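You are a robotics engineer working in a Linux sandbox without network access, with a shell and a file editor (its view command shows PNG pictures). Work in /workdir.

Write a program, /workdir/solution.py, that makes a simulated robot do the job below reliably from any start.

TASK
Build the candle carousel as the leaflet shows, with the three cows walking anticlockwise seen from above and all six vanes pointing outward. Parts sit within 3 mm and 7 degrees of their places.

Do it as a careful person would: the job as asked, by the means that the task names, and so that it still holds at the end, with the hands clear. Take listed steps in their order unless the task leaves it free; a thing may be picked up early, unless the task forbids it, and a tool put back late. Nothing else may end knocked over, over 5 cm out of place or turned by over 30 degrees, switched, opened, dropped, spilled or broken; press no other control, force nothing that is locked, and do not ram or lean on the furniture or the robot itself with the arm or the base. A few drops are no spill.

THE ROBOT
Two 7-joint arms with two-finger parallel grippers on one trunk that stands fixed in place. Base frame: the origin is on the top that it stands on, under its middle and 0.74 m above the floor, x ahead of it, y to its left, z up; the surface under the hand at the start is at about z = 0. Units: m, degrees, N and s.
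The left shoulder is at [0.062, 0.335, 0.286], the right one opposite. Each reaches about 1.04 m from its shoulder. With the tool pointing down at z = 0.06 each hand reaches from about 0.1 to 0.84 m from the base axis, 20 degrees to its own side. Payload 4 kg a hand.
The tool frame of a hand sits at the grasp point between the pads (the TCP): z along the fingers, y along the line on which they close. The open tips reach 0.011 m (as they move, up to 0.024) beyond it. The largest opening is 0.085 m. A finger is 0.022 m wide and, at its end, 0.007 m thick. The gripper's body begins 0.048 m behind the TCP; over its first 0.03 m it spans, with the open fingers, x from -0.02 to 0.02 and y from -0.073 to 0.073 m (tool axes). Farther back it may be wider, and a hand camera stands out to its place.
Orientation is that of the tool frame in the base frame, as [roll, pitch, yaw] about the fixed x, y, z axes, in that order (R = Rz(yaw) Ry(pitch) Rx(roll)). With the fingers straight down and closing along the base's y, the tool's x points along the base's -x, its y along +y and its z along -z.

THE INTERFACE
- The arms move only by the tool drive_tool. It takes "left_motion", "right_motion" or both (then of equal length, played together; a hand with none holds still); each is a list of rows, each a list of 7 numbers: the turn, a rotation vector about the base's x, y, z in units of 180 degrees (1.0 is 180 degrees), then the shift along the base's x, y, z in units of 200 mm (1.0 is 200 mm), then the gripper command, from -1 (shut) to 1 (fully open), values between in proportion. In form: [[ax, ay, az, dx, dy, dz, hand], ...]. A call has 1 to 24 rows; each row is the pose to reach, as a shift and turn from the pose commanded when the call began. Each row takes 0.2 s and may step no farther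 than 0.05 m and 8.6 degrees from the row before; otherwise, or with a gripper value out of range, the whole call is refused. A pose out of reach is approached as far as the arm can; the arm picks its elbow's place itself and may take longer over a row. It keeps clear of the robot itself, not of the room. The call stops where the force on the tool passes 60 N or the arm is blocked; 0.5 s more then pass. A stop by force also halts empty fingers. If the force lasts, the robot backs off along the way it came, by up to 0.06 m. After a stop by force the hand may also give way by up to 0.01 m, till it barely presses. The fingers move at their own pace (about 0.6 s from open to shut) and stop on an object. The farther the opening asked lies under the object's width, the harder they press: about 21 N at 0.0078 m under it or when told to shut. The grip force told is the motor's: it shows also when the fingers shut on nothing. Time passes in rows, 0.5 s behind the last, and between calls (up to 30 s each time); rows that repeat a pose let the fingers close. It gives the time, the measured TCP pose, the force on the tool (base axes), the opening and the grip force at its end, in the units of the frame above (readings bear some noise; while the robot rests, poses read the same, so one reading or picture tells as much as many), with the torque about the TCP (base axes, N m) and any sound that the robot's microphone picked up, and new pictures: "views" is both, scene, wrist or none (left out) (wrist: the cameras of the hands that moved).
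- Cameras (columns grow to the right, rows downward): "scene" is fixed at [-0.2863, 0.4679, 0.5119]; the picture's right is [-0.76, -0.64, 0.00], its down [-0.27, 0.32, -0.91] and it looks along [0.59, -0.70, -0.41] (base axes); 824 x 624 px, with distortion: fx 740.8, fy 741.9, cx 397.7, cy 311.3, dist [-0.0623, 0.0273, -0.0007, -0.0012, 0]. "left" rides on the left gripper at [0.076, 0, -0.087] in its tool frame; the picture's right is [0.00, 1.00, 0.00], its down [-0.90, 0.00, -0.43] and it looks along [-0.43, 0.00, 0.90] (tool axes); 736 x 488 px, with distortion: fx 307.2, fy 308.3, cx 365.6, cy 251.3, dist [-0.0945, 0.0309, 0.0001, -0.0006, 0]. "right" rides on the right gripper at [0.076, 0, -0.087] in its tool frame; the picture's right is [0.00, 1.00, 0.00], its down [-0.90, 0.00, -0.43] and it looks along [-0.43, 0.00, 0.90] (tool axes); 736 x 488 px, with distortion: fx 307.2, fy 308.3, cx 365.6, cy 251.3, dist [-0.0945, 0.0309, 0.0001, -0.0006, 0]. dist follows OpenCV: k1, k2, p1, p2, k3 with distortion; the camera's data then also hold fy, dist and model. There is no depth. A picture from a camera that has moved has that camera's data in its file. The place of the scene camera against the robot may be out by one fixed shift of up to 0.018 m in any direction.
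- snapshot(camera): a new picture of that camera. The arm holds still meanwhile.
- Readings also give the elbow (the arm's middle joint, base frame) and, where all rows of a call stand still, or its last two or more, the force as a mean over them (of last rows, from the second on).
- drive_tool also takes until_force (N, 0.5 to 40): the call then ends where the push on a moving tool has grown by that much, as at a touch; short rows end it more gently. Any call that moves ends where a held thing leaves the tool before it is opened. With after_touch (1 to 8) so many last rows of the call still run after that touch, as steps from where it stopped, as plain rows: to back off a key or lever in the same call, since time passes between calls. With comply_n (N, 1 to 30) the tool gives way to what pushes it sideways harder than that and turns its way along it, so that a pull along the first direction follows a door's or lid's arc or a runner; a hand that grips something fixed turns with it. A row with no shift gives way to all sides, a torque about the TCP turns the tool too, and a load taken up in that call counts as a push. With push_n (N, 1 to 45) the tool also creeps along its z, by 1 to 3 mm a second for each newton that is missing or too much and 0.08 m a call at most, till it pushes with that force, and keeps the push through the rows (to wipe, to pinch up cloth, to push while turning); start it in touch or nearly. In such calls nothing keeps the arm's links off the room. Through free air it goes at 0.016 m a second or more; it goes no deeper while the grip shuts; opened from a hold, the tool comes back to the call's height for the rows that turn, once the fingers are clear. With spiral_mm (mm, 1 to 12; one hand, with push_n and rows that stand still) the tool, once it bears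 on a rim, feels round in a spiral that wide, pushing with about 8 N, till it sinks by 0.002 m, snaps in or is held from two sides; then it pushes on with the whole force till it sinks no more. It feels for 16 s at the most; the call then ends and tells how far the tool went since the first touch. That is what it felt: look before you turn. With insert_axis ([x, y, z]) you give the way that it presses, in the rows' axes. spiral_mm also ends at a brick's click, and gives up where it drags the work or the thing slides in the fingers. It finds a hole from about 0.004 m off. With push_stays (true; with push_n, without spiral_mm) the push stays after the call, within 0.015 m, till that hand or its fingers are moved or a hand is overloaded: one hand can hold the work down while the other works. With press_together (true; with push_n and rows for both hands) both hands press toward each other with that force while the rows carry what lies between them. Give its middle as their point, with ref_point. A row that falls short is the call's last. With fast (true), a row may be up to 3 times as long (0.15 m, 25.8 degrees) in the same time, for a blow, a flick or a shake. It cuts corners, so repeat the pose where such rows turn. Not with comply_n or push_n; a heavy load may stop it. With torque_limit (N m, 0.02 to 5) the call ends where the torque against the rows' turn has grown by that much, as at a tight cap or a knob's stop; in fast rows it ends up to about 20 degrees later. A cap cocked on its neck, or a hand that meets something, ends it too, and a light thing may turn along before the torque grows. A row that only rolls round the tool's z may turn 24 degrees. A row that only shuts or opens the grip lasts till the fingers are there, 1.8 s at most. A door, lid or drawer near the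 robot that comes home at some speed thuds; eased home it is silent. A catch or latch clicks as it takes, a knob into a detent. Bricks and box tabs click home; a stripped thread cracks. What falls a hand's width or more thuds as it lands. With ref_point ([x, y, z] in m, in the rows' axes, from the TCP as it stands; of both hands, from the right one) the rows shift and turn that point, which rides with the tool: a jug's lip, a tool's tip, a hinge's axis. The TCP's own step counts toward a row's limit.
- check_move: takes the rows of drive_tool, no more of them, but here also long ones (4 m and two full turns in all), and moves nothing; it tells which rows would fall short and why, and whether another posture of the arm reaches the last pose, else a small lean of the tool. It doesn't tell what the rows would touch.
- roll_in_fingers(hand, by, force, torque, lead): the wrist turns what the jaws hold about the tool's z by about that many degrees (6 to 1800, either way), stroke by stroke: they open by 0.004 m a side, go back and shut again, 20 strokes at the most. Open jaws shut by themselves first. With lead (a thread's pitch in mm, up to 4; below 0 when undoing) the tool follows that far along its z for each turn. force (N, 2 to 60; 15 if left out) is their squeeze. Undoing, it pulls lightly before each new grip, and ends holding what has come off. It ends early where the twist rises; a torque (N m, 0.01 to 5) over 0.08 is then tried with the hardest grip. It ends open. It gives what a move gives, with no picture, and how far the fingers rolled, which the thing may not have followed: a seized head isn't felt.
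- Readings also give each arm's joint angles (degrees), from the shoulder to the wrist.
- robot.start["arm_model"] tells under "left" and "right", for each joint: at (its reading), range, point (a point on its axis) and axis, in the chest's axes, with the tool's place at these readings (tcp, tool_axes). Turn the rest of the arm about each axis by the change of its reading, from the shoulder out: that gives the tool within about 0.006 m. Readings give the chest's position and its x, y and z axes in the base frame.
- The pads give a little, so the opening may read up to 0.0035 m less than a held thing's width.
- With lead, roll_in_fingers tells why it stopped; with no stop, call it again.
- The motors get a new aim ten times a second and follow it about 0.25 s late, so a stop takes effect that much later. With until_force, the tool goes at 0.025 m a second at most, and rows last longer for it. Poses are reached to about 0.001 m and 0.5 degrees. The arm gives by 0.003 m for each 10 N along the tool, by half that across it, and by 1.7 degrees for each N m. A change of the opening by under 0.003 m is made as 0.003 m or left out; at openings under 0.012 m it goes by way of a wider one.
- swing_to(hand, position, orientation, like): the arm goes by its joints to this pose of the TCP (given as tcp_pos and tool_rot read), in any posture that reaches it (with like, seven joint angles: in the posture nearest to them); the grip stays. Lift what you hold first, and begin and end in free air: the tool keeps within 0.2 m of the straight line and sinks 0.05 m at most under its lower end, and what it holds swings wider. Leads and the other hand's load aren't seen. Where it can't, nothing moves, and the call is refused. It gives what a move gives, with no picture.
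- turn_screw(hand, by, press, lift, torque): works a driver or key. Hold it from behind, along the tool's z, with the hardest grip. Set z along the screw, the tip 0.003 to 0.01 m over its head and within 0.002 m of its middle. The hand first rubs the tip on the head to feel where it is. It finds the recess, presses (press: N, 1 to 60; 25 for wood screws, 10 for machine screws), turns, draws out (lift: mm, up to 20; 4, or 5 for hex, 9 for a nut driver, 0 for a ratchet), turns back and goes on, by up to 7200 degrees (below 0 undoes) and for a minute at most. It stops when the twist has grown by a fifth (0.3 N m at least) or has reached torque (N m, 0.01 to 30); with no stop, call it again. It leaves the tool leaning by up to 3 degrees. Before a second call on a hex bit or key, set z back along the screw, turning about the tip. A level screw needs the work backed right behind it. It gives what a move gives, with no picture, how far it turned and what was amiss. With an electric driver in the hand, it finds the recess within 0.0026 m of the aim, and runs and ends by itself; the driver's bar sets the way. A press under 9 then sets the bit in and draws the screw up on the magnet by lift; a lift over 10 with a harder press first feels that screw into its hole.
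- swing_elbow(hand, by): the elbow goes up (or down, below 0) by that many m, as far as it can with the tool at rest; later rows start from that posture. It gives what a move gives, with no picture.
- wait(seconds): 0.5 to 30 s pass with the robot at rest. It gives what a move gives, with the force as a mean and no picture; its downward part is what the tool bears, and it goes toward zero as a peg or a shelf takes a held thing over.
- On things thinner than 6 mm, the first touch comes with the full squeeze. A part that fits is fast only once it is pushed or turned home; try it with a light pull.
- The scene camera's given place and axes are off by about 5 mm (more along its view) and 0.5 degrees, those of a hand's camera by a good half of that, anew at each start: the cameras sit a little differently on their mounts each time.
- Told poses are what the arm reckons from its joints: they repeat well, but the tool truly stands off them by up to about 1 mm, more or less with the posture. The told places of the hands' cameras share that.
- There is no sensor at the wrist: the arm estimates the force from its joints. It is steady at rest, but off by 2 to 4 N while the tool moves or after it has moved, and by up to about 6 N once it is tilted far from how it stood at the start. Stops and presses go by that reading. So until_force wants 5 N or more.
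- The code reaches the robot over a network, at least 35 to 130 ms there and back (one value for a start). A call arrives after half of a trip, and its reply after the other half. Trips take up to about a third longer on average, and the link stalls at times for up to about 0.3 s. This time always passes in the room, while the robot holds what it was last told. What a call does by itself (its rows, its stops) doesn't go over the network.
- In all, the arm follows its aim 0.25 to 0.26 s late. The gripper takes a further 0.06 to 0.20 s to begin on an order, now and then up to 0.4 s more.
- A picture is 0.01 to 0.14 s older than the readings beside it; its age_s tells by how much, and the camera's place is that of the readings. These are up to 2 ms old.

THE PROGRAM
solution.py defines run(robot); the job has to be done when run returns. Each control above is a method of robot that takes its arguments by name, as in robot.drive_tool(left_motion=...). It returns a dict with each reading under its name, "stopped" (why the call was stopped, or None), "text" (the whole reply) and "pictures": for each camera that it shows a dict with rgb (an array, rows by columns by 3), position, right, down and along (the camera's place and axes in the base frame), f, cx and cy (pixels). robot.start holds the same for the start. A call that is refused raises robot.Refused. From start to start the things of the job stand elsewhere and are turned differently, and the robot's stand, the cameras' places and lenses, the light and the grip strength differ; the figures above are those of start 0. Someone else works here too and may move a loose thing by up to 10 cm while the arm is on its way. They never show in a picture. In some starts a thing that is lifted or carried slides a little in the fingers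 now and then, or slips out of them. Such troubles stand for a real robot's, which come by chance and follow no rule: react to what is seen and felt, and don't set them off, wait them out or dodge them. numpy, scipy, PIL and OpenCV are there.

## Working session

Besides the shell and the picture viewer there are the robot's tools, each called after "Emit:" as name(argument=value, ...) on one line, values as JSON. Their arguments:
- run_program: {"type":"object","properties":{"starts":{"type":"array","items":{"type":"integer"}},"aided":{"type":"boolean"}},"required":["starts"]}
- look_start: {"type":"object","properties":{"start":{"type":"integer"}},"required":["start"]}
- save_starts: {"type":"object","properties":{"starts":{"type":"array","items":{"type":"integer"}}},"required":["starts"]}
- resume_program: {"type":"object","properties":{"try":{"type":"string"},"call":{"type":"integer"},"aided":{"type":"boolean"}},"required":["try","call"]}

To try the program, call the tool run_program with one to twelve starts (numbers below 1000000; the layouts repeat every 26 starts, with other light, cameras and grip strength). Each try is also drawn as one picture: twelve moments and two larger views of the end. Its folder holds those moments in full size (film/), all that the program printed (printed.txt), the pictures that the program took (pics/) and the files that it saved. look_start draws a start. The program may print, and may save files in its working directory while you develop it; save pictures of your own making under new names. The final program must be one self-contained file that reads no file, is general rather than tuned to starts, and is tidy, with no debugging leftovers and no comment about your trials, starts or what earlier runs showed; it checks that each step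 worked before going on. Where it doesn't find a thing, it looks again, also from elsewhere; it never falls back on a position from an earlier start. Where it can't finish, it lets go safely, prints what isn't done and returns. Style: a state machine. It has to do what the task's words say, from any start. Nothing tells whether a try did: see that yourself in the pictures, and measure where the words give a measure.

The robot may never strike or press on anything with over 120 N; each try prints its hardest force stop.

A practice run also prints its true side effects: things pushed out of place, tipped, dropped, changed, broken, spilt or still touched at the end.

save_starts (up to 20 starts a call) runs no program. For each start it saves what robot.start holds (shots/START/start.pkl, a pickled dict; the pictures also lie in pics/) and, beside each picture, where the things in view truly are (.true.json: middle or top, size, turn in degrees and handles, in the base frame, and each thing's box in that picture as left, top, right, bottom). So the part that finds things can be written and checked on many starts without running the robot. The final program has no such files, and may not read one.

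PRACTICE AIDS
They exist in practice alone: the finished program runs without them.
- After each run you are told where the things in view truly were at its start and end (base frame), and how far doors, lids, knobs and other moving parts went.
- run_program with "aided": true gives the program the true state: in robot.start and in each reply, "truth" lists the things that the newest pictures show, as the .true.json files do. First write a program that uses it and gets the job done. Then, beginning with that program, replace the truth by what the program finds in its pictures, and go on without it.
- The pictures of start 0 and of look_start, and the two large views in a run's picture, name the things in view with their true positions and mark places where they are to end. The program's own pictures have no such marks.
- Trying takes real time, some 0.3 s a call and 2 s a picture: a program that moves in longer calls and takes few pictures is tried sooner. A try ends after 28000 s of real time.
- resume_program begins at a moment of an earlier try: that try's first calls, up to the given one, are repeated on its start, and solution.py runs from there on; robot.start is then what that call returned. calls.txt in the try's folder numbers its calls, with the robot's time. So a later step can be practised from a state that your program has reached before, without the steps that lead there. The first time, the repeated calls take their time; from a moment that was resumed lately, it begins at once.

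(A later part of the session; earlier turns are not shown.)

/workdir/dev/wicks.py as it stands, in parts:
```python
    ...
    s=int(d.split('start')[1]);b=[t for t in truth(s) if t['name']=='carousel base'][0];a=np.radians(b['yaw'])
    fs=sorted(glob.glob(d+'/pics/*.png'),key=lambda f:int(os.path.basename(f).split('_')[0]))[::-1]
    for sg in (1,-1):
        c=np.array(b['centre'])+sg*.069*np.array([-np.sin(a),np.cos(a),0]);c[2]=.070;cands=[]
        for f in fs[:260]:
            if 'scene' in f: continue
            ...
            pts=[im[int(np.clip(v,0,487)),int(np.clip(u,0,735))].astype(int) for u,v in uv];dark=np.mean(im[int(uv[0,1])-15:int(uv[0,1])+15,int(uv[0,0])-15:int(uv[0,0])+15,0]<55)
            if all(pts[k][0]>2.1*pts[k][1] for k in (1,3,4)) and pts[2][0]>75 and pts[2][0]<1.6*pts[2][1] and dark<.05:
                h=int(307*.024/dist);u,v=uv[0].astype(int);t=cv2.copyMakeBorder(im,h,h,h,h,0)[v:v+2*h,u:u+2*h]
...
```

View /workdir/tmp/ends029b.png

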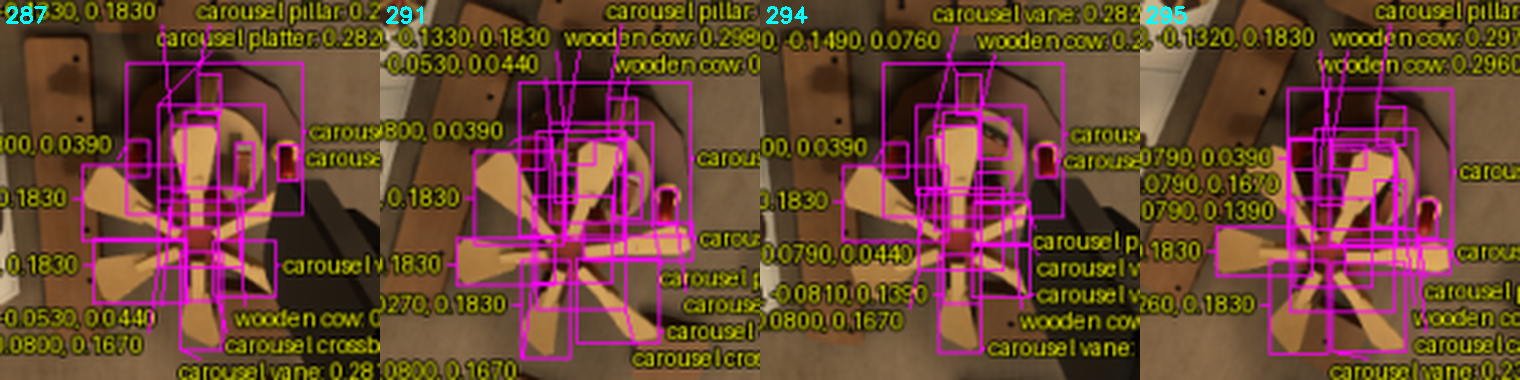

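Emit:
run_program(starts=[298,299,300,301,302,303,304,305,306,307,308,309])

```text
start 298: the program ran to its end; ended at 2170 s after 1261 calls; force stops 0; side effects: none; picture: runs/030_start298/film.png
truly, at the start (base frame, m): carousel base middle [0.282, -0.098, 0.009], turned -94.0 degrees; carousel platter middle [0.109, 0.18, 0.076], turned 53.0 degrees; wooden cow middle [0.261, 0.046, 0.02], turned -24.0 degrees; wooden cow middle [0.264, -0.361, 0.02], turned -63.0 degrees; wooden cow middle [0.158, -0.05, 0.02], turned 80.0 degrees; carousel pillar middle [0.415, -0.246, 0.082], turned -126.0 degrees; carousel candle middle [0.227, -0.319, 0.045], turned -84.0 degrees; carousel pillar middle [0.381, -0.291, 0.082], turned -126.0 degrees; carousel candle middle [0.287, -0.314, 0.045], turned -84.0 degrees; carousel crossbar middle [0.343, 0.146, 0.006], turned -79.0 degrees; carousel hub middle [0.088, -0.126, 0.013], turned 158.0 degrees; carousel vane middle [0.354, 0.165, 0.011], turned 170.0 degrees; carousel vane middle [0.347, -0.03, 0.019], turned -106.0 degrees; carousel vane middle [0.156, 0.035, 0.01], turned 170.0 degrees; carousel vane middle [0.203, -0.149, 0.011], turned 93.0 degrees; carousel vane middle [0.321, -0.152, 0.023], turned 122.0 degrees
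truly, at the end (base frame, m): carousel base middle [0.282, -0.098, 0.009], turned -94.0 degrees; carousel platter middle [0.282, -0.098, 0.087], turned 86.0 degrees; wooden cow middle [0.268, -0.071, 0.044], turned -154.0 degrees; wooden cow middle [0.266, -0.124, 0.044], turned -34.0 degrees; wooden cow middle [0.313, -0.099, 0.044], turned 86.0 degrees; carousel pillar middle [0.278, -0.167, 0.076], turned -164.0 degrees; carousel candle middle [0.351, -0.102, 0.039], turned 1.0 degrees; carousel pillar middle [0.287, -0.029, 0.076], turned 20.0 degrees; carousel candle middle [0.213, -0.094, 0.039], turned -149.0 degrees; carousel crossbar middle [0.283, -0.098, 0.139], turned -94.0 degrees; carousel hub middle [0.282, -0.098, 0.167], turned -153.0 degrees; carousel vane middle [0.286, -0.045, 0.183], turned 87.0 degrees; carousel vane middle [0.238, -0.069, 0.183], turned 147.0 degrees; carousel vane middle [0.235, -0.122, 0.183], turned -153.0 degrees; carousel vane middle [0.279, -0.151, 0.183], turned -93.0 degrees; carousel vane middle [0.33, -0.074, 0.183], turned 27.0 degrees
Setback: the hub is not where it was expected.
The carousel is built.

start 299: the program ran to its end; ended at 1929 s after 1184 calls; force stops 0; side effects: none; picture: runs/030_start299/film.png
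truly, at the start (base frame, m): carousel base middle [0.282, -0.13, 0.009], turned -90.0 degrees; carousel platter middle [0.102, 0.085, 0.076], turned 44.0 degrees; wooden cow middle [0.167, -0.252, 0.02], turned 84.0 degrees; wooden cow middle [0.231, -0.233, 0.02], turned -30.0 degrees; wooden cow middle [0.358, -0.445, 0.02], turned 83.0 degrees; carousel pillar middle [0.452, -0.305, 0.082], turned -87.0 degrees; carousel candle middle [0.272, -0.367, 0.045], turned -88.0 degrees; carousel pillar middle [0.455, -0.361, 0.082], turned -87.0 degrees; carousel candle middle [0.332, -0.365, 0.045], turned -88.0 degrees; carousel crossbar middle [0.401, 0.2, 0.006], turned 48.0 degrees; carousel hub middle [0.159, -0.049, 0.013], turned -84.0 degrees; carousel vane middle [0.328, -0.087, 0.023], turned -93.0 degrees; carousel vane middle [0.433, 0.164, 0.007], turned -171.0 degrees; carousel vane middle [0.414, -0.172, 0.029], turned -32.0 degrees; carousel vane middle [0.444, -0.097, 0.029], turned 0.0 degrees; carousel vane middle [0.332, 0.029, 0.01], turned -135.0 degrees
truly, at the end (base frame, m): carousel base middle [0.282, -0.13, 0.009], turned -90.0 degrees; carousel platter middle [0.282, -0.13, 0.087], turned 90.0 degrees; wooden cow middle [0.313, -0.129, 0.044], turned 91.0 degrees; wooden cow middle [0.268, -0.158, 0.044], turned -30.0 degrees; wooden cow middle [0.265, -0.104, 0.044], turned -150.0 degrees; carousel pillar middle [0.282, -0.061, 0.076], turned 63.0 degrees; carousel candle middle [0.213, -0.13, 0.039], turned -52.0 degrees; carousel pillar middle [0.282, -0.199, 0.076], turned -28.0 degrees; carousel candle middle [0.351, -0.13, 0.039], turned -113.0 degrees; carousel crossbar middle [0.282, -0.13, 0.139], turned -90.0 degrees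; carousel hub middle [0.282, -0.13, 0.167], turned -88.0 degrees; carousel vane middle [0.237, -0.158, 0.183], turned -148.0 degrees; carousel vane middle [0.281, -0.077, 0.183], turned 92.0 degrees; carousel vane middle [0.284, -0.183, 0.183], turned -88.0 degrees; carousel vane middle [0.327, -0.102, 0.183], turned 32.0 degrees; carousel vane middle [0.329, -0.155, 0.183], turned -28.0 degrees
The carousel is built.

start 300: the program ran to its end; ended at 1705 s after 1091 calls; force stops 0; side effects: none; picture: runs/030_start300/film.png
truly, at the start (base frame, m): carousel base middle [0.282, -0.08, 0.009], turned -90.0 degrees; carousel platter middle [0.127, 0.107, 0.077], turned -4.0 degrees; wooden cow middle [0.242, -0.259, 0.02], turned 50.0 degrees; wooden cow middle [0.137, -0.169, 0.02], turned -153.0 degrees; wooden cow middle [0.228, -0.206, 0.02], turned 5.0 degrees; carousel pillar middle [0.437, -0.308, 0.082], turned -84.0 degrees; carousel candle middle [0.297, -0.298, 0.045], turned -90.0 degrees; carousel pillar middle [0.443, -0.364, 0.082], turned -84.0 degrees; carousel candle middle [0.357, -0.298, 0.045], turned -90.0 degrees; carousel crossbar middle [0.321, 0.134, 0.006], turned -86.0 degrees; carousel hub middle [0.133, -0.006, 0.013], turned -80.0 degrees; carousel vane middle [0.359, 0.114, 0.011], turned -113.0 degrees; carousel vane middle [0.366, 0.023, 0.01], turned -108.0 degrees; carousel vane middle [0.449, -0.024, 0.029], turned 123.0 degrees; carousel vane middle [0.351, -0.392, 0.007], turned -109.0 degrees; carousel vane middle [0.337, 0.225, 0.007], turned 144.0 degrees
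truly, at the end (base frame, m): carousel base middle [0.282, -0.08, 0.009], turned -90.0 degrees; carousel platter middle [0.282, -0.08, 0.087], turned 32.0 degrees; wooden cow middle [0.296, -0.053, 0.044], turned 152.0 degrees; wooden cow middle [0.252, -0.082, 0.044], turned -89.0 degrees; wooden cow middle [0.299, -0.106, 0.044], turned 32.0 degrees; carousel pillar middle [0.282, -0.011, 0.076], turned 6.0 degrees; carousel candle middle [0.213, -0.08, 0.039], turned -90.0 degrees; carousel pillar middle [0.282, -0.149, 0.076], turned -115.0 degrees; carousel candle middle [0.351, -0.08, 0.039], turned -150.0 degrees; carousel crossbar middle [0.282, -0.08, 0.139], turned 90.0 degrees; carousel hub middle [0.282, -0.08, 0.167], turned -91.0 degrees; carousel vane middle [0.283, -0.027, 0.183], turned 89.0 degrees; carousel vane middle [0.236, -0.106, 0.183], turned -151.0 degrees; carousel vane middle [0.237, -0.053, 0.183], turned 149.0 degrees; carousel vane middle [0.328, -0.055, 0.183], turned 29.0 degrees; carousel vane middle [0.327, -0.108, 0.183], turned -31.0 degrees
The carousel is built.

start 301: the program ran to its end; ended at 2145 s after 1242 calls; force stops 0; side effects: none; picture: runs/030_start301/film.png
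truly, at the start (base frame, m): carousel base middle [0.282, -0.08, 0.009], turned -90.0 degrees; carousel platter middle [0.128, 0.198, 0.077], turned -143.0 degrees; wooden cow middle [0.259, 0.033, 0.02], turned 176.0 degrees; wooden cow middle [0.482, -0.366, 0.02], turned 134.0 degrees; wooden cow middle [0.345, 0.073, 0.02], turned 12.0 degrees; carousel pillar middle [0.453, -0.236, 0.082], turned -99.0 degrees; carousel candle middle [0.262, -0.323, 0.045], turned -113.0 degrees; carousel pillar middle [0.444, -0.291, 0.082], turned -99.0 degrees; carousel candle middle [0.317, -0.347, 0.045], turned -113.0 degrees; carousel crossbar middle [0.341, 0.166, 0.006], turned 106.0 degrees; carousel hub middle [0.139, -0.013, 0.013], turned -173.0 degrees; carousel vane middle [0.376, 0.182, 0.007], turned 86.0 degrees; carousel vane middle [0.444, 0.079, 0.029], turned 0.0 degrees; carousel vane middle [0.444, 0.016, 0.029], turned 0.0 degrees; carousel vane middle [0.483, 0.241, 0.007], turned 49.0 degrees; carousel vane middle [0.163, -0.127, 0.01], turned -68.0 degrees
truly, at the end (base frame, m): carousel base middle [0.243, -0.079, 0.009], turned -89.0 degrees; carousel platter middle [0.243, -0.079, 0.087], turned -88.0 degrees; wooden cow middle [0.257, -0.052, 0.044], turned 152.0 degrees; wooden cow middle [0.261, -0.105, 0.044], turned 31.0 degrees; wooden cow middle [0.213, -0.081, 0.044], turned -88.0 degrees; carousel pillar middle [0.244, -0.148, 0.076], turned -128.0 degrees; carousel candle middle [0.174, -0.08, 0.039], turned -172.0 degrees; carousel pillar middle [0.242, -0.01, 0.076], turned 50.0 degrees; carousel candle middle [0.312, -0.078, 0.039], turned 8.0 degrees; carousel crossbar middle [0.243, -0.079, 0.139], turned 91.0 degrees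; carousel hub middle [0.243, -0.079, 0.167], turned -149.0 degrees; carousel vane middle [0.197, -0.053, 0.183], turned 151.0 degrees; carousel vane middle [0.242, -0.026, 0.183], turned 91.0 degrees; carousel vane middle [0.29, -0.105, 0.183], turned -29.0 degrees; carousel vane middle [0.244, -0.132, 0.183], turned -89.0 degrees; carousel vane middle [0.198, -0.106, 0.183], turned -149.0 degrees
Setback: the platter cannot be made out.
Setback: the platter cannot be made out.
Setback: the platter cannot be made out.
The carousel is built.

start 302: the program ran to its end; ended at 2008 s after 1212 calls; force stops 0; side effects: none; picture: runs/030_start302/film.png
truly, at the start (base frame, m): carousel base middle [0.282, -0.08, 0.009], turned -90.0 degrees; carousel platter middle [0.277, 0.199, 0.082], turned -3.0 degrees; wooden cow middle [0.244, -0.248, 0.02], turned -90.0 degrees; wooden cow middle [0.307, -0.176, 0.02], turned -155.0 degrees; wooden cow middle [0.428, -0.369, 0.02], turned 17.0 degrees; carousel pillar middle [0.435, -0.239, 0.082], turned -83.0 degrees; carousel candle middle [0.297, -0.298, 0.045], turned -90.0 degrees; carousel pillar middle [0.442, -0.295, 0.082], turned -83.0 degrees; carousel candle middle [0.357, -0.298, 0.045], turned -90.0 degrees; carousel crossbar middle [0.448, 0.222, 0.006], turned -8.0 degrees; carousel hub middle [0.124, -0.065, 0.013], turned -115.0 degrees; carousel vane middle [0.359, 0.178, 0.01], turned 73.0 degrees; carousel vane middle [0.451, 0.196, 0.013], turned -48.0 degrees; carousel vane middle [0.325, -0.003, 0.014], turned -159.0 degrees; carousel vane middle [0.176, -0.137, 0.009], turned 97.0 degrees; carousel vane middle [0.384, -0.12, 0.018], turned 32.0 degrees
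truly, at the end (base frame, m): carousel base middle [0.282, -0.08, 0.009], turned -90.0 degrees; carousel platter middle [0.282, -0.08, 0.087], turned -31.0 degrees; wooden cow middle [0.267, -0.107, 0.044], turned -32.0 degrees; wooden cow middle [0.267, -0.054, 0.044], turned -150.0 degrees; wooden cow middle [0.313, -0.08, 0.044], turned 89.0 degrees; carousel pillar middle [0.282, -0.149, 0.076], turned -25.0 degrees; carousel candle middle [0.213, -0.08, 0.039], turned -120.0 degrees; carousel pillar middle [0.282, -0.011, 0.076], turned -173.0 degrees; carousel candle middle [0.351, -0.08, 0.039], turned -148.0 degrees; carousel crossbar middle [0.282, -0.08, 0.139], turned -90.0 degrees; carousel hub middle [0.282, -0.08, 0.167], turned -92.0 degrees; carousel vane middle [0.283, -0.027, 0.183], turned 88.0 degrees; carousel vane middle [0.327, -0.108, 0.183], turned -32.0 degrees; carousel vane middle [0.236, -0.105, 0.183], turned -152.0 degrees; carousel vane middle [0.281, -0.133, 0.183], turned -92.0 degrees; carousel vane middle [0.329, -0.055, 0.183], turned 28.0 degrees
The carousel is built.

start 303: the program ran to its end; ended at 1948 s after 1134 calls; force stops 0; side effects: none; picture: runs/030_start303/film.png
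truly, at the start (base frame, m): carousel base middle [0.267, -0.094, 0.009], turned -87.0 degrees; carousel platter middle [0.186, 0.149, 0.078], turned -144.0 degrees; wooden cow middle [0.213, -0.3, 0.02], turned 25.0 degrees; wooden cow middle [0.378, -0.139, 0.022], turned 40.0 degrees; wooden cow middle [0.243, -0.212, 0.007], turned 124.0 degrees; carousel pillar middle [0.439, -0.259, 0.082], turned -98.0 degrees; carousel candle middle [0.297, -0.298, 0.045], turned -90.0 degrees; carousel pillar middle [0.431, -0.314, 0.082], turned -98.0 degrees; carousel candle middle [0.357, -0.298, 0.045], turned -90.0 degrees; carousel crossbar middle [0.357, 0.161, 0.006], turned -85.0 degrees; carousel hub middle [0.12, -0.11, 0.013], turned 60.0 degrees; carousel vane middle [0.442, 0.239, 0.01], turned 135.0 degrees; carousel vane middle [0.378, 0.21, 0.017], turned -50.0 degrees; carousel vane middle [0.26, -0.022, 0.023], turned -139.0 degrees; carousel vane middle [0.343, -0.018, 0.01], turned -85.0 degrees; carousel vane middle [0.301, -0.367, 0.01], turned 96.0 degrees
truly, at the end (base frame, m): carousel base middle [0.267, -0.094, 0.009], turned -87.0 degrees; carousel platter middle [0.267, -0.094, 0.087], turned -87.0 degrees; wooden cow middle [0.236, -0.097, 0.044], turned -88.0 degrees; wooden cow middle [0.28, -0.066, 0.044], turned 153.0 degrees; wooden cow middle [0.285, -0.12, 0.044], turned 33.0 degrees; carousel candle middle [0.336, -0.091, 0.039], turned -147.0 degrees; carousel pillar middle [0.271, -0.163, 0.076], turned 25.0 degrees; carousel candle middle [0.198, -0.098, 0.039], turned -56.0 degrees; carousel crossbar middle [0.267, -0.095, 0.139], turned -87.0 degrees; carousel hub middle [0.267, -0.094, 0.167], turned 94.0 degrees;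 carousel vane middle [0.27, -0.147, 0.183], turned -86.0 degrees; carousel vane middle [0.264, -0.041, 0.183], turned 93.0 degrees; carousel vane middle [0.22, -0.071, 0.183], turned 153.0 degrees; carousel vane middle [0.223, -0.124, 0.183], turned -146.0 degrees; carousel vane middle [0.314, -0.118, 0.183], turned -27.0 degrees; carousel vane middle [0.311, -0.065, 0.183], turned 34.0 degrees
The carousel is built.

start 304: the program ran to its end; ended at 2147 s after 1219 calls; force stops 0; side effects: none; picture: runs/030_start304/film.png
truly, at the start (base frame, m): carousel base middle [0.282, -0.08, 0.009], turned -90.0 degrees; carousel platter middle [0.165, 0.116, 0.076], turned -54.0 degrees; wooden cow middle [0.156, -0.035, 0.02], turned -10.0 degrees; wooden cow middle [0.236, -0.191, 0.02], turned 115.0 degrees; wooden cow middle [0.488, -0.375, 0.02], turned 30.0 degrees; carousel pillar middle [0.446, -0.261, 0.082], turned -91.0 degrees; carousel candle middle [0.297, -0.298, 0.045], turned -90.0 degrees; carousel pillar middle [0.445, -0.317, 0.082], turned -91.0 degrees; carousel candle middle [0.357, -0.298, 0.045], turned -90.0 degrees; carousel crossbar middle [0.435, 0.237, 0.006], turned 147.0 degrees; carousel hub middle [0.163, 0.019, 0.013], turned -90.0 degrees; carousel vane middle [0.436, 0.19, 0.011], turned 0.0 degrees; carousel vane middle [0.357, 0.137, 0.01], turned -71.0 degrees; carousel vane middle [0.476, 0.048, 0.011], turned -112.0 degrees; carousel vane middle [0.267, 0.007, 0.022], turned -85.0 degrees; carousel vane middle [0.178, -0.1, 0.01], turned 85.0 degrees
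truly, at the end (base frame, m): carousel base middle [0.282, -0.08, 0.009], turned -90.0 degrees; carousel platter middle [0.282, -0.08, 0.087], turned -30.0 degrees; wooden cow middle [0.267, -0.107, 0.044], turned -30.0 degrees; wooden cow middle [0.313, -0.079, 0.044], turned 90.0 degrees; wooden cow middle [0.266, -0.054, 0.044], turned -150.0 degrees; carousel pillar middle [0.282, -0.011, 0.076], turned 92.0 degrees; carousel candle middle [0.213, -0.081, 0.039], turned -60.0 degrees; carousel pillar middle [0.282, -0.149, 0.076], turned -121.0 degrees; carousel candle middle [0.351, -0.081, 0.039], turned -60.0 degrees; carousel crossbar middle [0.283, -0.08, 0.139], turned 90.0 degrees; carousel hub middle [0.282, -0.08, 0.167], turned -30.0 degrees; carousel vane middle [0.328, -0.054, 0.183], turned 30.0 degrees; carousel vane middle [0.283, -0.027, 0.183], turned 90.0 degrees; carousel vane middle [0.282, -0.133, 0.183], turned -90.0 degrees; carousel vane middle [0.328, -0.107, 0.183], turned -30.0 degrees; carousel vane middle [0.237, -0.054, 0.183], turned 150.0 degrees
Setback: the left hand met something.
The carousel is built.

start 305: the program ran to its end; ended at 2430 s after 1551 calls; force stops 0; side effects: none; picture: runs/030_start305/film.png
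truly, at the start (base frame, m): carousel base middle [0.281, -0.168, 0.009], turned -89.0 degrees; carousel platter middle [0.224, 0.048, 0.078], turned 93.0 degrees; wooden cow middle [0.151, -0.228, 0.007], turned -15.0 degrees; wooden cow middle [0.417, -0.479, 0.02], turned -4.0 degrees; wooden cow middle [0.358, -0.263, 0.007], turned 4.0 degrees; carousel pillar middle [0.429, -0.335, 0.082], turned -84.0 degrees; carousel candle middle [0.278, -0.405, 0.045], turned -82.0 degrees; carousel pillar middle [0.435, -0.391, 0.082], turned -84.0 degrees; carousel candle middle [0.338, -0.397, 0.045], turned -82.0 degrees; carousel crossbar middle [0.335, 0.032, 0.006], turned -98.0 degrees; carousel hub middle [0.081, -0.152, 0.013], turned -120.0 degrees; carousel vane middle [0.446, 0.103, 0.009], turned -9.0 degrees; carousel vane middle [0.443, -0.021, 0.029], turned 0.0 degrees; carousel vane middle [0.357, -0.079, 0.007], turned -81.0 degrees; carousel vane middle [0.443, -0.147, 0.029], turned 0.0 degrees; carousel vane middle [0.233, -0.091, 0.014], turned -135.0 degrees
truly, at the end (base frame, m): carousel base middle [0.278, -0.17, 0.009], turned -85.0 degrees; carousel platter middle [0.278, -0.169, 0.087], turned 94.0 degrees; wooden cow middle [0.266, -0.198, 0.044], turned -26.0 degrees; wooden cow middle [0.309, -0.166, 0.044], turned 94.0 degrees; wooden cow middle [0.26, -0.144, 0.044], turned -146.0 degrees; carousel pillar middle [0.272, -0.101, 0.076], turned -51.0 degrees; carousel candle middle [0.21, -0.176, 0.039], turned -53.0 degrees; carousel pillar middle [0.285, -0.238, 0.076], turned 29.0 degrees; carousel candle middle [0.347, -0.163, 0.039], turned -76.0 degrees; carousel crossbar middle [0.279, -0.17, 0.139], turned -85.0 degrees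; carousel hub middle [0.278, -0.17, 0.167], turned -85.0 degrees; carousel vane middle [0.23, -0.147, 0.183], turned 155.0 degrees; carousel vane middle [0.235, -0.2, 0.183], turned -145.0 degrees; carousel vane middle [0.321, -0.139, 0.183], turned 35.0 degrees; carousel vane middle [0.327, -0.191, 0.183], turned -25.0 degrees; carousel vane middle [0.283, -0.222, 0.183], turned -85.0 degrees
Setback: the pillar cannot be made out.
Setback: the pillar cannot be made out.
Setback: the pillar cannot be made out.
Setback: there is no room for the pillar.
Setback: there is no room for the pillar.
Setback: there is no room for the pillar.
Setback: the right hand is not clear of the things round it.
The carousel is built.

start 306: the program ran to its end; ended at 2255 s after 1296 calls; force stops 0; side effects: none; picture: runs/030_start306/film.png
truly, at the start (base frame, m): carousel base middle [0.289, -0.081, 0.009], turned -90.0 degrees; carousel platter middle [0.316, 0.163, 0.082], turned 62.0 degrees; wooden cow middle [0.364, -0.351, 0.02], turned -161.0 degrees; wooden cow middle [0.205, -0.321, 0.02], turned 140.0 degrees; wooden cow middle [0.44, -0.393, 0.02], turned -65.0 degrees; carousel pillar middle [0.433, -0.252, 0.082], turned -90.0 degrees; carousel candle middle [0.297, -0.298, 0.045], turned -90.0 degrees; carousel pillar middle [0.432, -0.308, 0.082], turned -90.0 degrees; carousel candle middle [0.357, -0.298, 0.045], turned -90.0 degrees; carousel crossbar middle [0.322, 0.11, 0.006], turned -94.0 degrees; carousel hub middle [0.096, 0.016, 0.013], turned 1.0 degrees; carousel vane middle [0.463, 0.179, 0.01], turned -18.0 degrees; carousel vane middle [0.396, -0.022, 0.019], turned -24.0 degrees; carousel vane middle [0.143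, -0.07, 0.01], turned 94.0 degrees; carousel vane middle [0.122, 0.12, 0.007], turned -156.0 degrees; carousel vane middle [0.316, -0.03, 0.023], turned -94.0 degrees
truly, at the end (base frame, m): carousel base middle [0.289, -0.081, 0.009], turned -90.0 degrees; carousel platter middle [0.289, -0.08, 0.087], turned 30.0 degrees; wooden cow middle [0.258, -0.081, 0.044], turned -90.0 degrees; wooden cow middle [0.305, -0.107, 0.044], turned 30.0 degrees; wooden cow middle [0.303, -0.053, 0.044], turned 150.0 degrees; carousel pillar middle [0.289, -0.15, 0.076], turned -90.0 degrees; carousel candle middle [0.22, -0.081, 0.039], turned -89.0 degrees; carousel pillar middle [0.288, -0.012, 0.076], turned -91.0 degrees; carousel candle middle [0.358, -0.08, 0.039], turned -120.0 degrees; carousel crossbar middle [0.289, -0.08, 0.139], turned -90.0 degrees; carousel hub middle [0.289, -0.081, 0.167], turned -28.0 degrees; carousel vane middle [0.244, -0.108, 0.183], turned -148.0 degrees; carousel vane middle [0.336, -0.106, 0.183], turned -28.0 degrees; carousel vane middle [0.291, -0.133, 0.183], turned -88.0 degrees; carousel vane middle [0.287, -0.028, 0.183], turned 92.0 degrees; carousel vane middle [0.334, -0.053, 0.183], turned 32.0 degrees
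Setback: the vane has shifted in the fingers.
Setback: the vane has shifted in the fingers.
The carousel is built.

start 307: the program ran to its end; ended at 2119 s after 1214 calls; force stops 0; side effects: none; picture: runs/030_start307/film.png
truly, at the start (base frame, m): carousel base middle [0.282, -0.08, 0.009], turned -90.0 degrees; carousel platter middle [0.184, 0.087, 0.093], turned -71.0 degrees; wooden cow middle [0.228, -0.255, 0.02], turned 22.0 degrees; wooden cow middle [0.256, -0.322, 0.02], turned 28.0 degrees; wooden cow middle [0.451, -0.371, 0.02], turned -171.0 degrees; carousel pillar middle [0.454, -0.265, 0.082], turned -95.0 degrees; carousel candle middle [0.307, -0.314, 0.045], turned -88.0 degrees; carousel pillar middle [0.45, -0.321, 0.082], turned -95.0 degrees; carousel candle middle [0.367, -0.311, 0.045], turned -88.0 degrees; carousel crossbar middle [0.321, 0.142, 0.006], turned -94.0 degrees; carousel hub middle [0.13, -0.06, 0.013], turned -176.0 degrees; carousel vane middle [0.383, 0.239, 0.007], turned 168.0 degrees; carousel vane middle [0.401, 0.174, 0.01], turned 11.0 degrees; carousel vane middle [0.362, -0.156, 0.009], turned -141.0 degrees; carousel vane middle [0.484, 0.232, 0.01], turned 86.0 degrees; carousel vane middle [0.184, -0.192, 0.01], turned -176.0 degrees
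truly, at the end (base frame, m): carousel base middle [0.282, -0.08, 0.009], turned -90.0 degrees; carousel platter middle [0.282, -0.08, 0.087], turned -90.0 degrees; wooden cow middle [0.298, -0.106, 0.044], turned 30.0 degrees; wooden cow middle [0.251, -0.08, 0.044], turned -91.0 degrees; wooden cow middle [0.297, -0.053, 0.044], turned 149.0 degrees; carousel pillar middle [0.282, -0.011, 0.076], turned -35.0 degrees; carousel candle middle [0.213, -0.08, 0.039], turned 63.0 degrees; carousel pillar middle [0.282, -0.149, 0.076], turned 99.0 degrees; carousel candle middle [0.351, -0.08, 0.039], turned -118.0 degrees; carousel crossbar middle [0.283, -0.08, 0.139], turned -90.0 degrees; carousel hub middle [0.282, -0.08, 0.167], turned -149.0 degrees; carousel vane middle [0.329, -0.105, 0.183], turned -29.0 degrees; carousel vane middle [0.327, -0.052, 0.183], turned 31.0 degrees; carousel vane middle [0.284, -0.133, 0.183], turned -89.0 degrees; carousel vane middle [0.281, -0.027, 0.183], turned 91.0 degrees; carousel vane middle [0.236, -0.055, 0.183], turned 151.0 degrees
The carousel is built.

start 308: the program ran to its end; ended at 2357 s after 1358 calls; force stops 0; side effects: none; picture: runs/030_start308/film.png
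truly, at the start (base frame, m): carousel base middle [0.282, -0.08, 0.009], turned -90.0 degrees; carousel platter middle [0.127, 0.206, 0.079], turned -130.0 degrees; wooden cow middle [0.139, 0.023, 0.02], turned -93.0 degrees; wooden cow middle [0.45, -0.367, 0.02], turned 5.0 degrees; wooden cow middle [0.347, -0.336, 0.02], turned 166.0 degrees; carousel pillar middle [0.441, -0.26, 0.082], turned -93.0 degrees; carousel candle middle [0.297, -0.298, 0.045], turned -90.0 degrees; carousel pillar middle [0.438, -0.315, 0.082], turned -93.0 degrees; carousel candle middle [0.357, -0.298, 0.045], turned -90.0 degrees; carousel crossbar middle [0.249, 0.042, 0.006], turned 2.0 degrees; carousel hub middle [0.304, 0.129, 0.013], turned 34.0 degrees; carousel vane middle [0.512, 0.21, 0.01], turned 84.0 degrees; carousel vane middle [0.314, -0.171, 0.011], turned 20.0 degrees; carousel vane middle [0.162, -0.121, 0.009], turned -78.0 degrees; carousel vane middle [0.311, -0.022, 0.023], turned -122.0 degrees; carousel vane middle [0.434, -0.026, 0.029], turned -162.0 degrees
truly, at the end (base frame, m): carousel base middle [0.282, -0.08, 0.009], turned -90.0 degrees; carousel platter middle [0.282, -0.08, 0.087], turned -90.0 degrees; wooden cow middle [0.252, -0.081, 0.044], turned -89.0 degrees; wooden cow middle [0.299, -0.106, 0.044], turned 30.0 degrees; wooden cow middle [0.297, -0.052, 0.044], turned 151.0 degrees; carousel pillar middle [0.282, -0.011, 0.076], turned -64.0 degrees; carousel candle middle [0.351, -0.08, 0.039], turned -149.0 degrees; carousel pillar middle [0.282, -0.149, 0.076], turned 167.0 degrees; carousel candle middle [0.213, -0.08, 0.039], turned -122.0 degrees; carousel crossbar middle [0.282, -0.08, 0.139], turned -90.0 degrees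; carousel hub middle [0.282, -0.08, 0.167], turned 31.0 degrees; carousel vane middle [0.283, -0.133, 0.183], turned -89.0 degrees; carousel vane middle [0.281, -0.027, 0.183], turned 91.0 degrees; carousel vane middle [0.327, -0.052, 0.183], turned 31.0 degrees; carousel vane middle [0.236, -0.055, 0.183], turned 151.0 degrees; carousel vane middle [0.237, -0.108, 0.183], turned -149.0 degrees
Setback: the cow cannot be built in as it is held.
The carousel is built.

start 309: the program ran to its end; ended at 2191 s after 1175 calls; force stops 0; side effects: none; picture: runs/030_start309/film.png
truly, at the start (base frame, m): carousel base middle [0.282, -0.18, 0.009], turned -90.0 degrees; carousel platter middle [0.183, 0.087, 0.091], turned -7.0 degrees; wooden cow middle [0.281, -0.437, 0.02], turned -17.0 degrees; wooden cow middle [0.519, -0.445, 0.02], turned 121.0 degrees; wooden cow middle [0.165, -0.089, 0.02], turned 178.0 degrees; carousel pillar middle [0.449, -0.33, 0.082], turned -95.0 degrees; carousel candle middle [0.297, -0.398, 0.045], turned -90.0 degrees; carousel pillar middle [0.444, -0.386, 0.082], turned -95.0 degrees; carousel candle middle [0.357, -0.398, 0.045], turned -90.0 degrees; carousel crossbar middle [0.328, 0.015, 0.006], turned 97.0 degrees; carousel hub middle [0.041, -0.155, 0.013], turned -107.0 degrees; carousel vane middle [0.428, -0.016, 0.029], turned 173.0 degrees; carousel vane middle [0.437, -0.076, 0.029], turned 179.0 degrees; carousel vane middle [0.206, -0.227, 0.014], turned 2.0 degrees; carousel vane middle [0.32, -0.112, 0.023], turned 179.0 degrees; carousel vane middle [0.445, -0.493, 0.01], turned -124.0 degrees
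truly, at the end (base frame, m): carousel base middle [0.282, -0.18, 0.009], turned -90.0 degrees; carousel platter middle [0.282, -0.18, 0.087], turned -30.0 degrees; wooden cow middle [0.268, -0.208, 0.044], turned -30.0 degrees; wooden cow middle [0.265, -0.154, 0.044], turned -150.0 degrees; wooden cow middle [0.313, -0.179, 0.044], turned 90.0 degrees; carousel pillar middle [0.282, -0.249, 0.076], turned -68.0 degrees; carousel candle middle [0.213, -0.18, 0.039], turned 1.0 degrees; carousel pillar middle [0.282, -0.111, 0.076], turned -5.0 degrees; carousel candle middle [0.351, -0.18, 0.039], turned -89.0 degrees; carousel crossbar middle [0.282, -0.18, 0.139], turned 90.0 degrees; carousel hub middle [0.282, -0.18, 0.167], turned -31.0 degrees; carousel vane middle [0.327, -0.208, 0.183], turned -31.0 degrees; carousel vane middle [0.283, -0.127, 0.183], turned 89.0 degrees; carousel vane middle [0.235, -0.205, 0.183], turned -151.0 degrees; carousel vane middle [0.329, -0.155, 0.183], turned 29.0 degrees; carousel vane middle [0.237, -0.152, 0.183], turned 149.0 degrees
Setback: the right arm did not get where it was sent.
Setback: the right hand shut to 10 mm instead of 15.
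The carousel is built.
```

```bash
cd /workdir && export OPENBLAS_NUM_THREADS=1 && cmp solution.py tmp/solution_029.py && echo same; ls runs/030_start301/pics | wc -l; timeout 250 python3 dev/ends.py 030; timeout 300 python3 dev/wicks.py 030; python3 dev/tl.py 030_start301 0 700
```

```text
same
694

[SURVEY 0-68 @0]
 71l@182(43,-12,17) 76l@191(43,-12,17) 80l@197(16,-29,15) 93l@212(17,-27,17) 95l@217(9,-14,16) 101l@226(9,-14,14) 103l@228(8,-19,14) 115l@255(8,-18,16) 119l@260(19,11,24) 124l@274(18,12,22) 131l@288(34,3,19) 132r@290(41,-15,12) 135l@294(34,3,19) 142l@299(34,3,19) 143r@300(35,-21,12) 145l@304(34,3,19) 152l@319(34,3,19) 153r@323(38,-11,17) 155l@326(34,3,19) 161l@344(40,15,19) 
[SURVEY 178-231 @381]
 235l@476(35,16,29) 240l@480(34,16,27) 246l@485(31,-6,27) 247r@485(28,-23,17) 250l@490(31,-6,25) 251r@490(28,-23,17) 253l@495(32,-6,25) 254r@497(28,-23,17) 256l@504(31,-6,25) 257r@506(28,-23,17) 259l@507(32,-6,25) 260r@510(28,-23,17) 262l@512(32,-6,25) 263r@512(28,-23,17) 265l@517(32,-6,25) 266r@518(28,-23,17) 287l@537(31,-6,30) 288r@538(28,-23,17) 294l@542(37,-4,16) 299l@547(37,-3,14) 307l@570(11,-9,16) 308r@570(27,-14,15) 310l@573(11,-9,15) 311r@575(27,-14,15) 313l@576(11,-9,15) 314r@578(27,-14,15) 316l@581(11,-9,15) 317r@587(27,-14,15) 319l@591(11,-9,15) 320r@593(27,-14,15) 337l@604(10,-9,18) 338r@605(27,-14,15) 346r@612(27,15,16) 352r@625(27,14,14) 360r@663(31,4,16) 361l@664(11,-9,18) 363r@670(31,4,15) 364l@675(11,-9,18) 366r@685(31,4,14) 367l@687(11,-9,18) 369r@688(31,4,14) 370l@690(11,-9,18) 
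[SURVEY 1246-1246 @0]
 1247l@0(15,3,27) 
[SURVEY 1257-1302 @0]
```

View /workdir/tmp/ends.png

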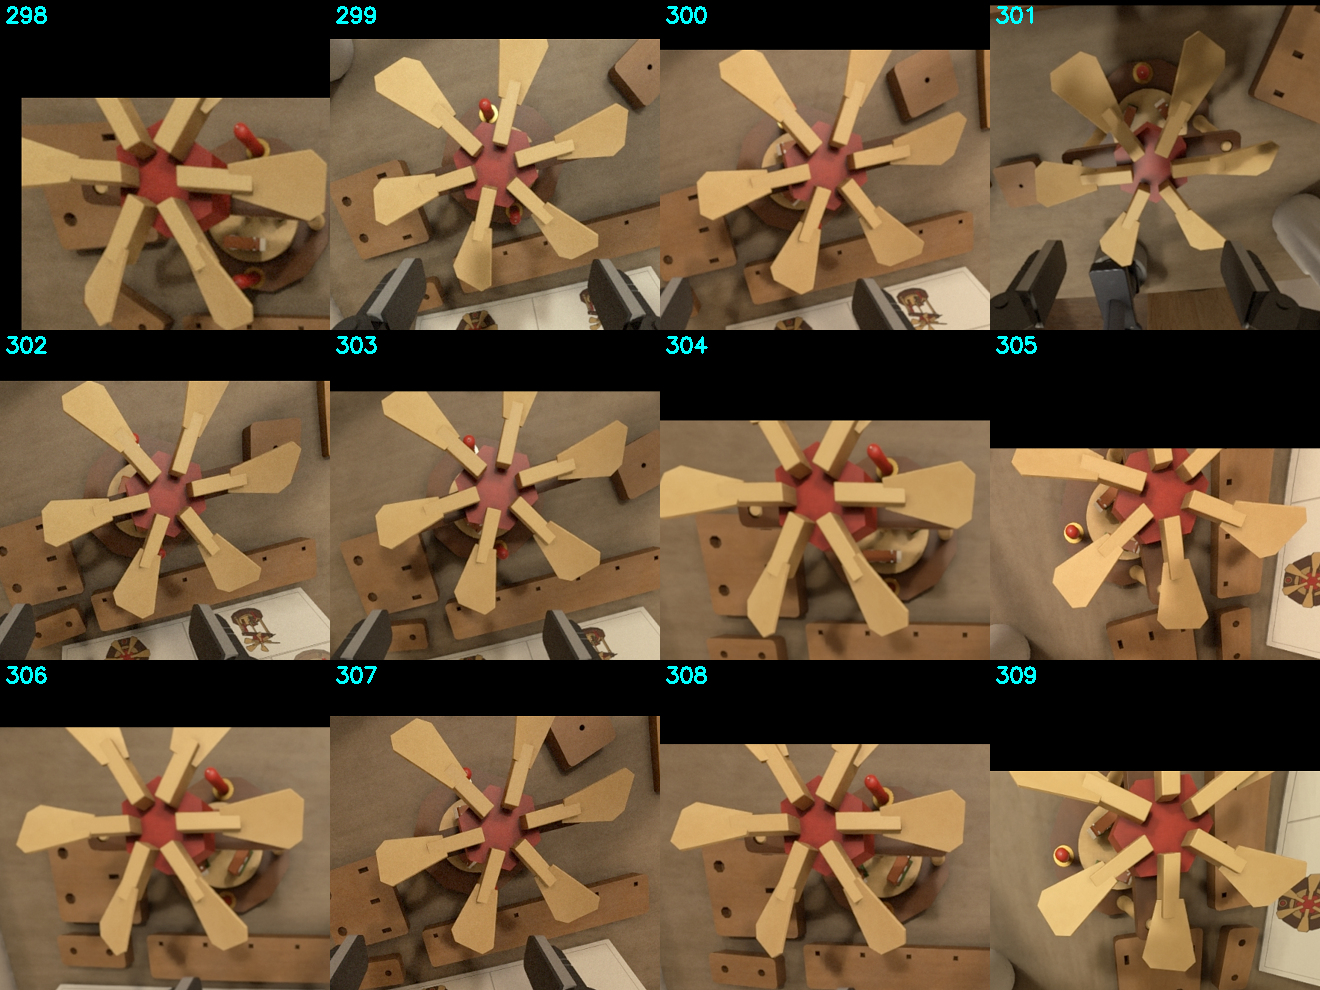

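View /workdir/tmp/wicks.png

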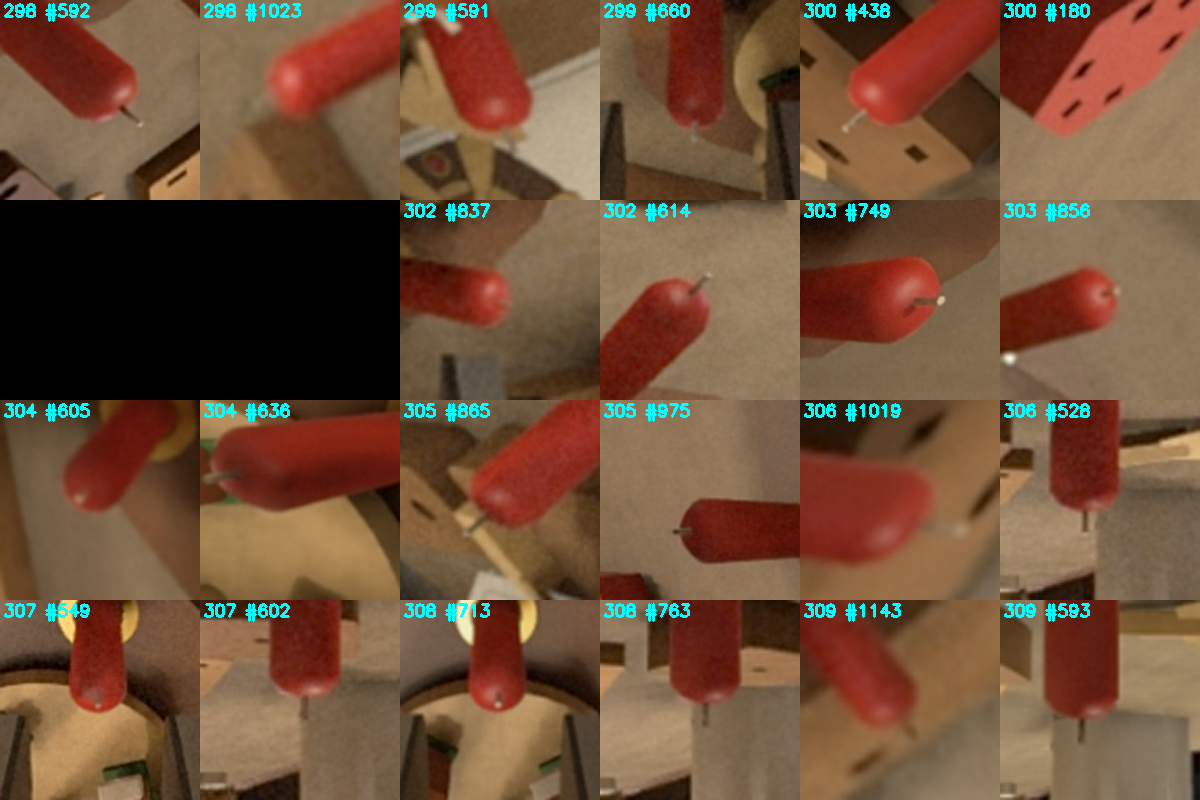

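```bash
cd /workdir && export OPENBLAS_NUM_THREADS=1 && sed -e "s/^    fs=sorted/    if s not in (298,300,301): continue\n    if s==301: b=dict(centre=[.243,-.079,.009]);a=np.radians(-89)\n    fs=sorted/" -e "s/fs\[:260\]/fs[:170]/" -e "s/ and pts\[2\]\[0\]>75 and pts\[2\]\[0\]<1.6\*pts\[2\]\[1\]//" dev/wicks.py > tmp/w2.py && timeout 200 python3 tmp/w2.py 030; ls runs/030_start301/pics | grep png | sort -n | head -30 | tr '\n' ' '; python3 dev/tl.py 030_start301 pics 71 76 80 95 115 132; python3 dev/tl.py 030_start305 750 1500 | cut -c1-1500
```

```text
000_left.png 000_right.png 000_scene.png 006_left.png 008_left.png 011_left.png 014_left.png 018_left.png 021_left.png 028_right.png 033_right.png 039_right.png 042_right.png 047_right.png 050_right.png 053_right.png 057_right.png 066_left.png 068_left.png 071_left.png 076_left.png 080_left.png 093_left.png 095_left.png 101_left.png 103_left.png 115_left.png 119_left.png 124_left.png 131_left.png 410l@752(36,-1,10) 413r@760(32,-16,24) 414l@766(36,-1,10) 416r@770(32,-16,24) 417l@770(36,-1,10) 435r@788(32,-16,28) 436l@788(36,-1,10) 445r@798(33,-2,19) 446r@798(33,-2,19) 451r@805(30,0,23) 459r@810(39,-30,16) 460l@814(18,-24,16) 463r@817(40,-30,12) 464l@817(18,-24,17) 466r@820(40,-30,11) 467l@820(18,-24,17) 476r@830(40,-30,11) 477l@831(18,-24,17) 479r@833(40,-30,11) 480l@833(18,-24,17) 482r@836(40,-30,11) 483l@836(18,-24,17) 485r@839(40,-30,12) 486l@839(18,-24,17) 488r@842(40,-30,11) 489l@842(18,-24,17) 491r@844(40,-30,11) 492l@845(18,-24,17) 501r@852(40,-30,11) 502l@853(18,-24,17) 505r@855(40,-30,12) 506l@855(18,-24,17) 508r@858(40,-30,12) 509l@859(18,-24,17) 511r@862(40,-30,12) 512l@862(18,-24,17) 514r@866(40,-30,12) 515l@866(18,-24,17) 524r@876(40,-30,11) 525l@877(18,-24,17) 527r@878(40,-30,10) 528l@878(18,-24,17) 530r@881(40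,-30,10) 531l@881(18,-24,17) 533r@885(40,-30,10) 534l@885(18,-24,17) 536r@888(40,-30,11) 537l@888(18,-24,17) 539r@891(40,-30,11) 540l@892(18,-24,17) 549r@901(40,-30,11) 550l@902(18,-24,17) 553r@904(40,-30,11) 554l@905(18,-24,17) 556r@906(40,-29,12) 557l@909(18,-24,17) 559r@909(40,-30,12) 560l@912(18,-24,17) 562r@912(40,-30,12) 563l@915(18,-24,17) 572r@925(40,-30,12) 573l@926(18,-24,17) 575r@928(40,-30,12) 576l@928(18,-24,17) 578r@930(40,-30,12) 579l@931(18,-24,17) 581r@933(40,-30,12) 582l@933(18,-24,17) 584r@936(40,-30,12) 585l@937(18,-24,17) 587r@937(40,-30,12) 588l@940(18,-24,17) 601r@950(40,-30,11) 602l@950(18,-24,17) 604r@953(41,-29,11) 605l@953
[SURVEY 696-743 @1196]
 749r@1256(24,-27,18) 754r@1260(20,-26,17) 762r@1266(40,-29,16) 763l@1266(42,-10,10) 765r@1268(41,-29,11) 766l@1270(42,-10,10) 768r@1271(41,-29,11) 769l@1271(42,-10,10) 771r@1286(41,-29,11) 772l@1289(42,-10,10) 774r@1290(41,-29,11) 775l@1291(42,-10,10) 777r@1295(41,-29,11) 778l@1296(42,-10,10) 785r@1313(41,-29,11) 786l@1313(42,-10,10) 788r@1316(41,-29,11) 789l@1316(42,-10,10) 792r@1318(41,-28,11) 793l@1318(42,-10,10) 795r@1320(41,-28,11) 796l@1321(42,-10,10) 798r@1322(41,-28,11) 799l@1323(42,-10,10) 801r@1325(41,-28,11) 802l@1325(42,-10,10) 820r@1353(44,-30,13) 821l@1356(42,-10,10) 826r@1364(40,-36,21) 831r@1377(41,-36,20) 838r@1382(41,-12,20) 839l@1383(25,-0,13) 841r@1384(41,-12,17) 842l@1385(25,-0,13) 845r@1387(41,-12,17) 846l@1388(25,-0,13) 864r@1400(41,-12,20) 865l@1400(25,-0,13) 872l@1405(29,-44,22) 877l@1409(29,-45,22) 884l@1414(24,-20,22) 885r@1414(29,-22,17) 887l@1415(24,-20,19) 888r@1416(29,-22,17) 890l@1418(24,-20,19) 891r@1418(29,-22,17) 893l@1420(24,-20,19) 894r@1420(29,-22,17) 903l@1426(24,-20,19) 904r@1426(29,-22,17) 906l@1428(24,-20,19) 907r@1429(29,-22,17) 909l@1430(24,-20,19) 910r@1431(29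,-22,17) 912l@1433(24,-20,19) 913r@1433(29,-22,17) 921l@1439(24,-21,19) 922r@1444(29,-22,17) 924l@1447(24,-20,19) 925r@1449(29,-22,17) 933l@1461(24,-20,19) 934r@1461(29,-22,17) 936l@1465(24,-21,19) 937r@1466(29,-22,17) 939l@1473(24,-21,19) 940r@1473(29,-22,17) 947l@1479(24,-21,19) 948r@1480(29,-22,17) 950l@1481(24,-21,19) 951r@1482(29,-22,17) 953l@1482(24,-20,19) 954r@1484(29
```

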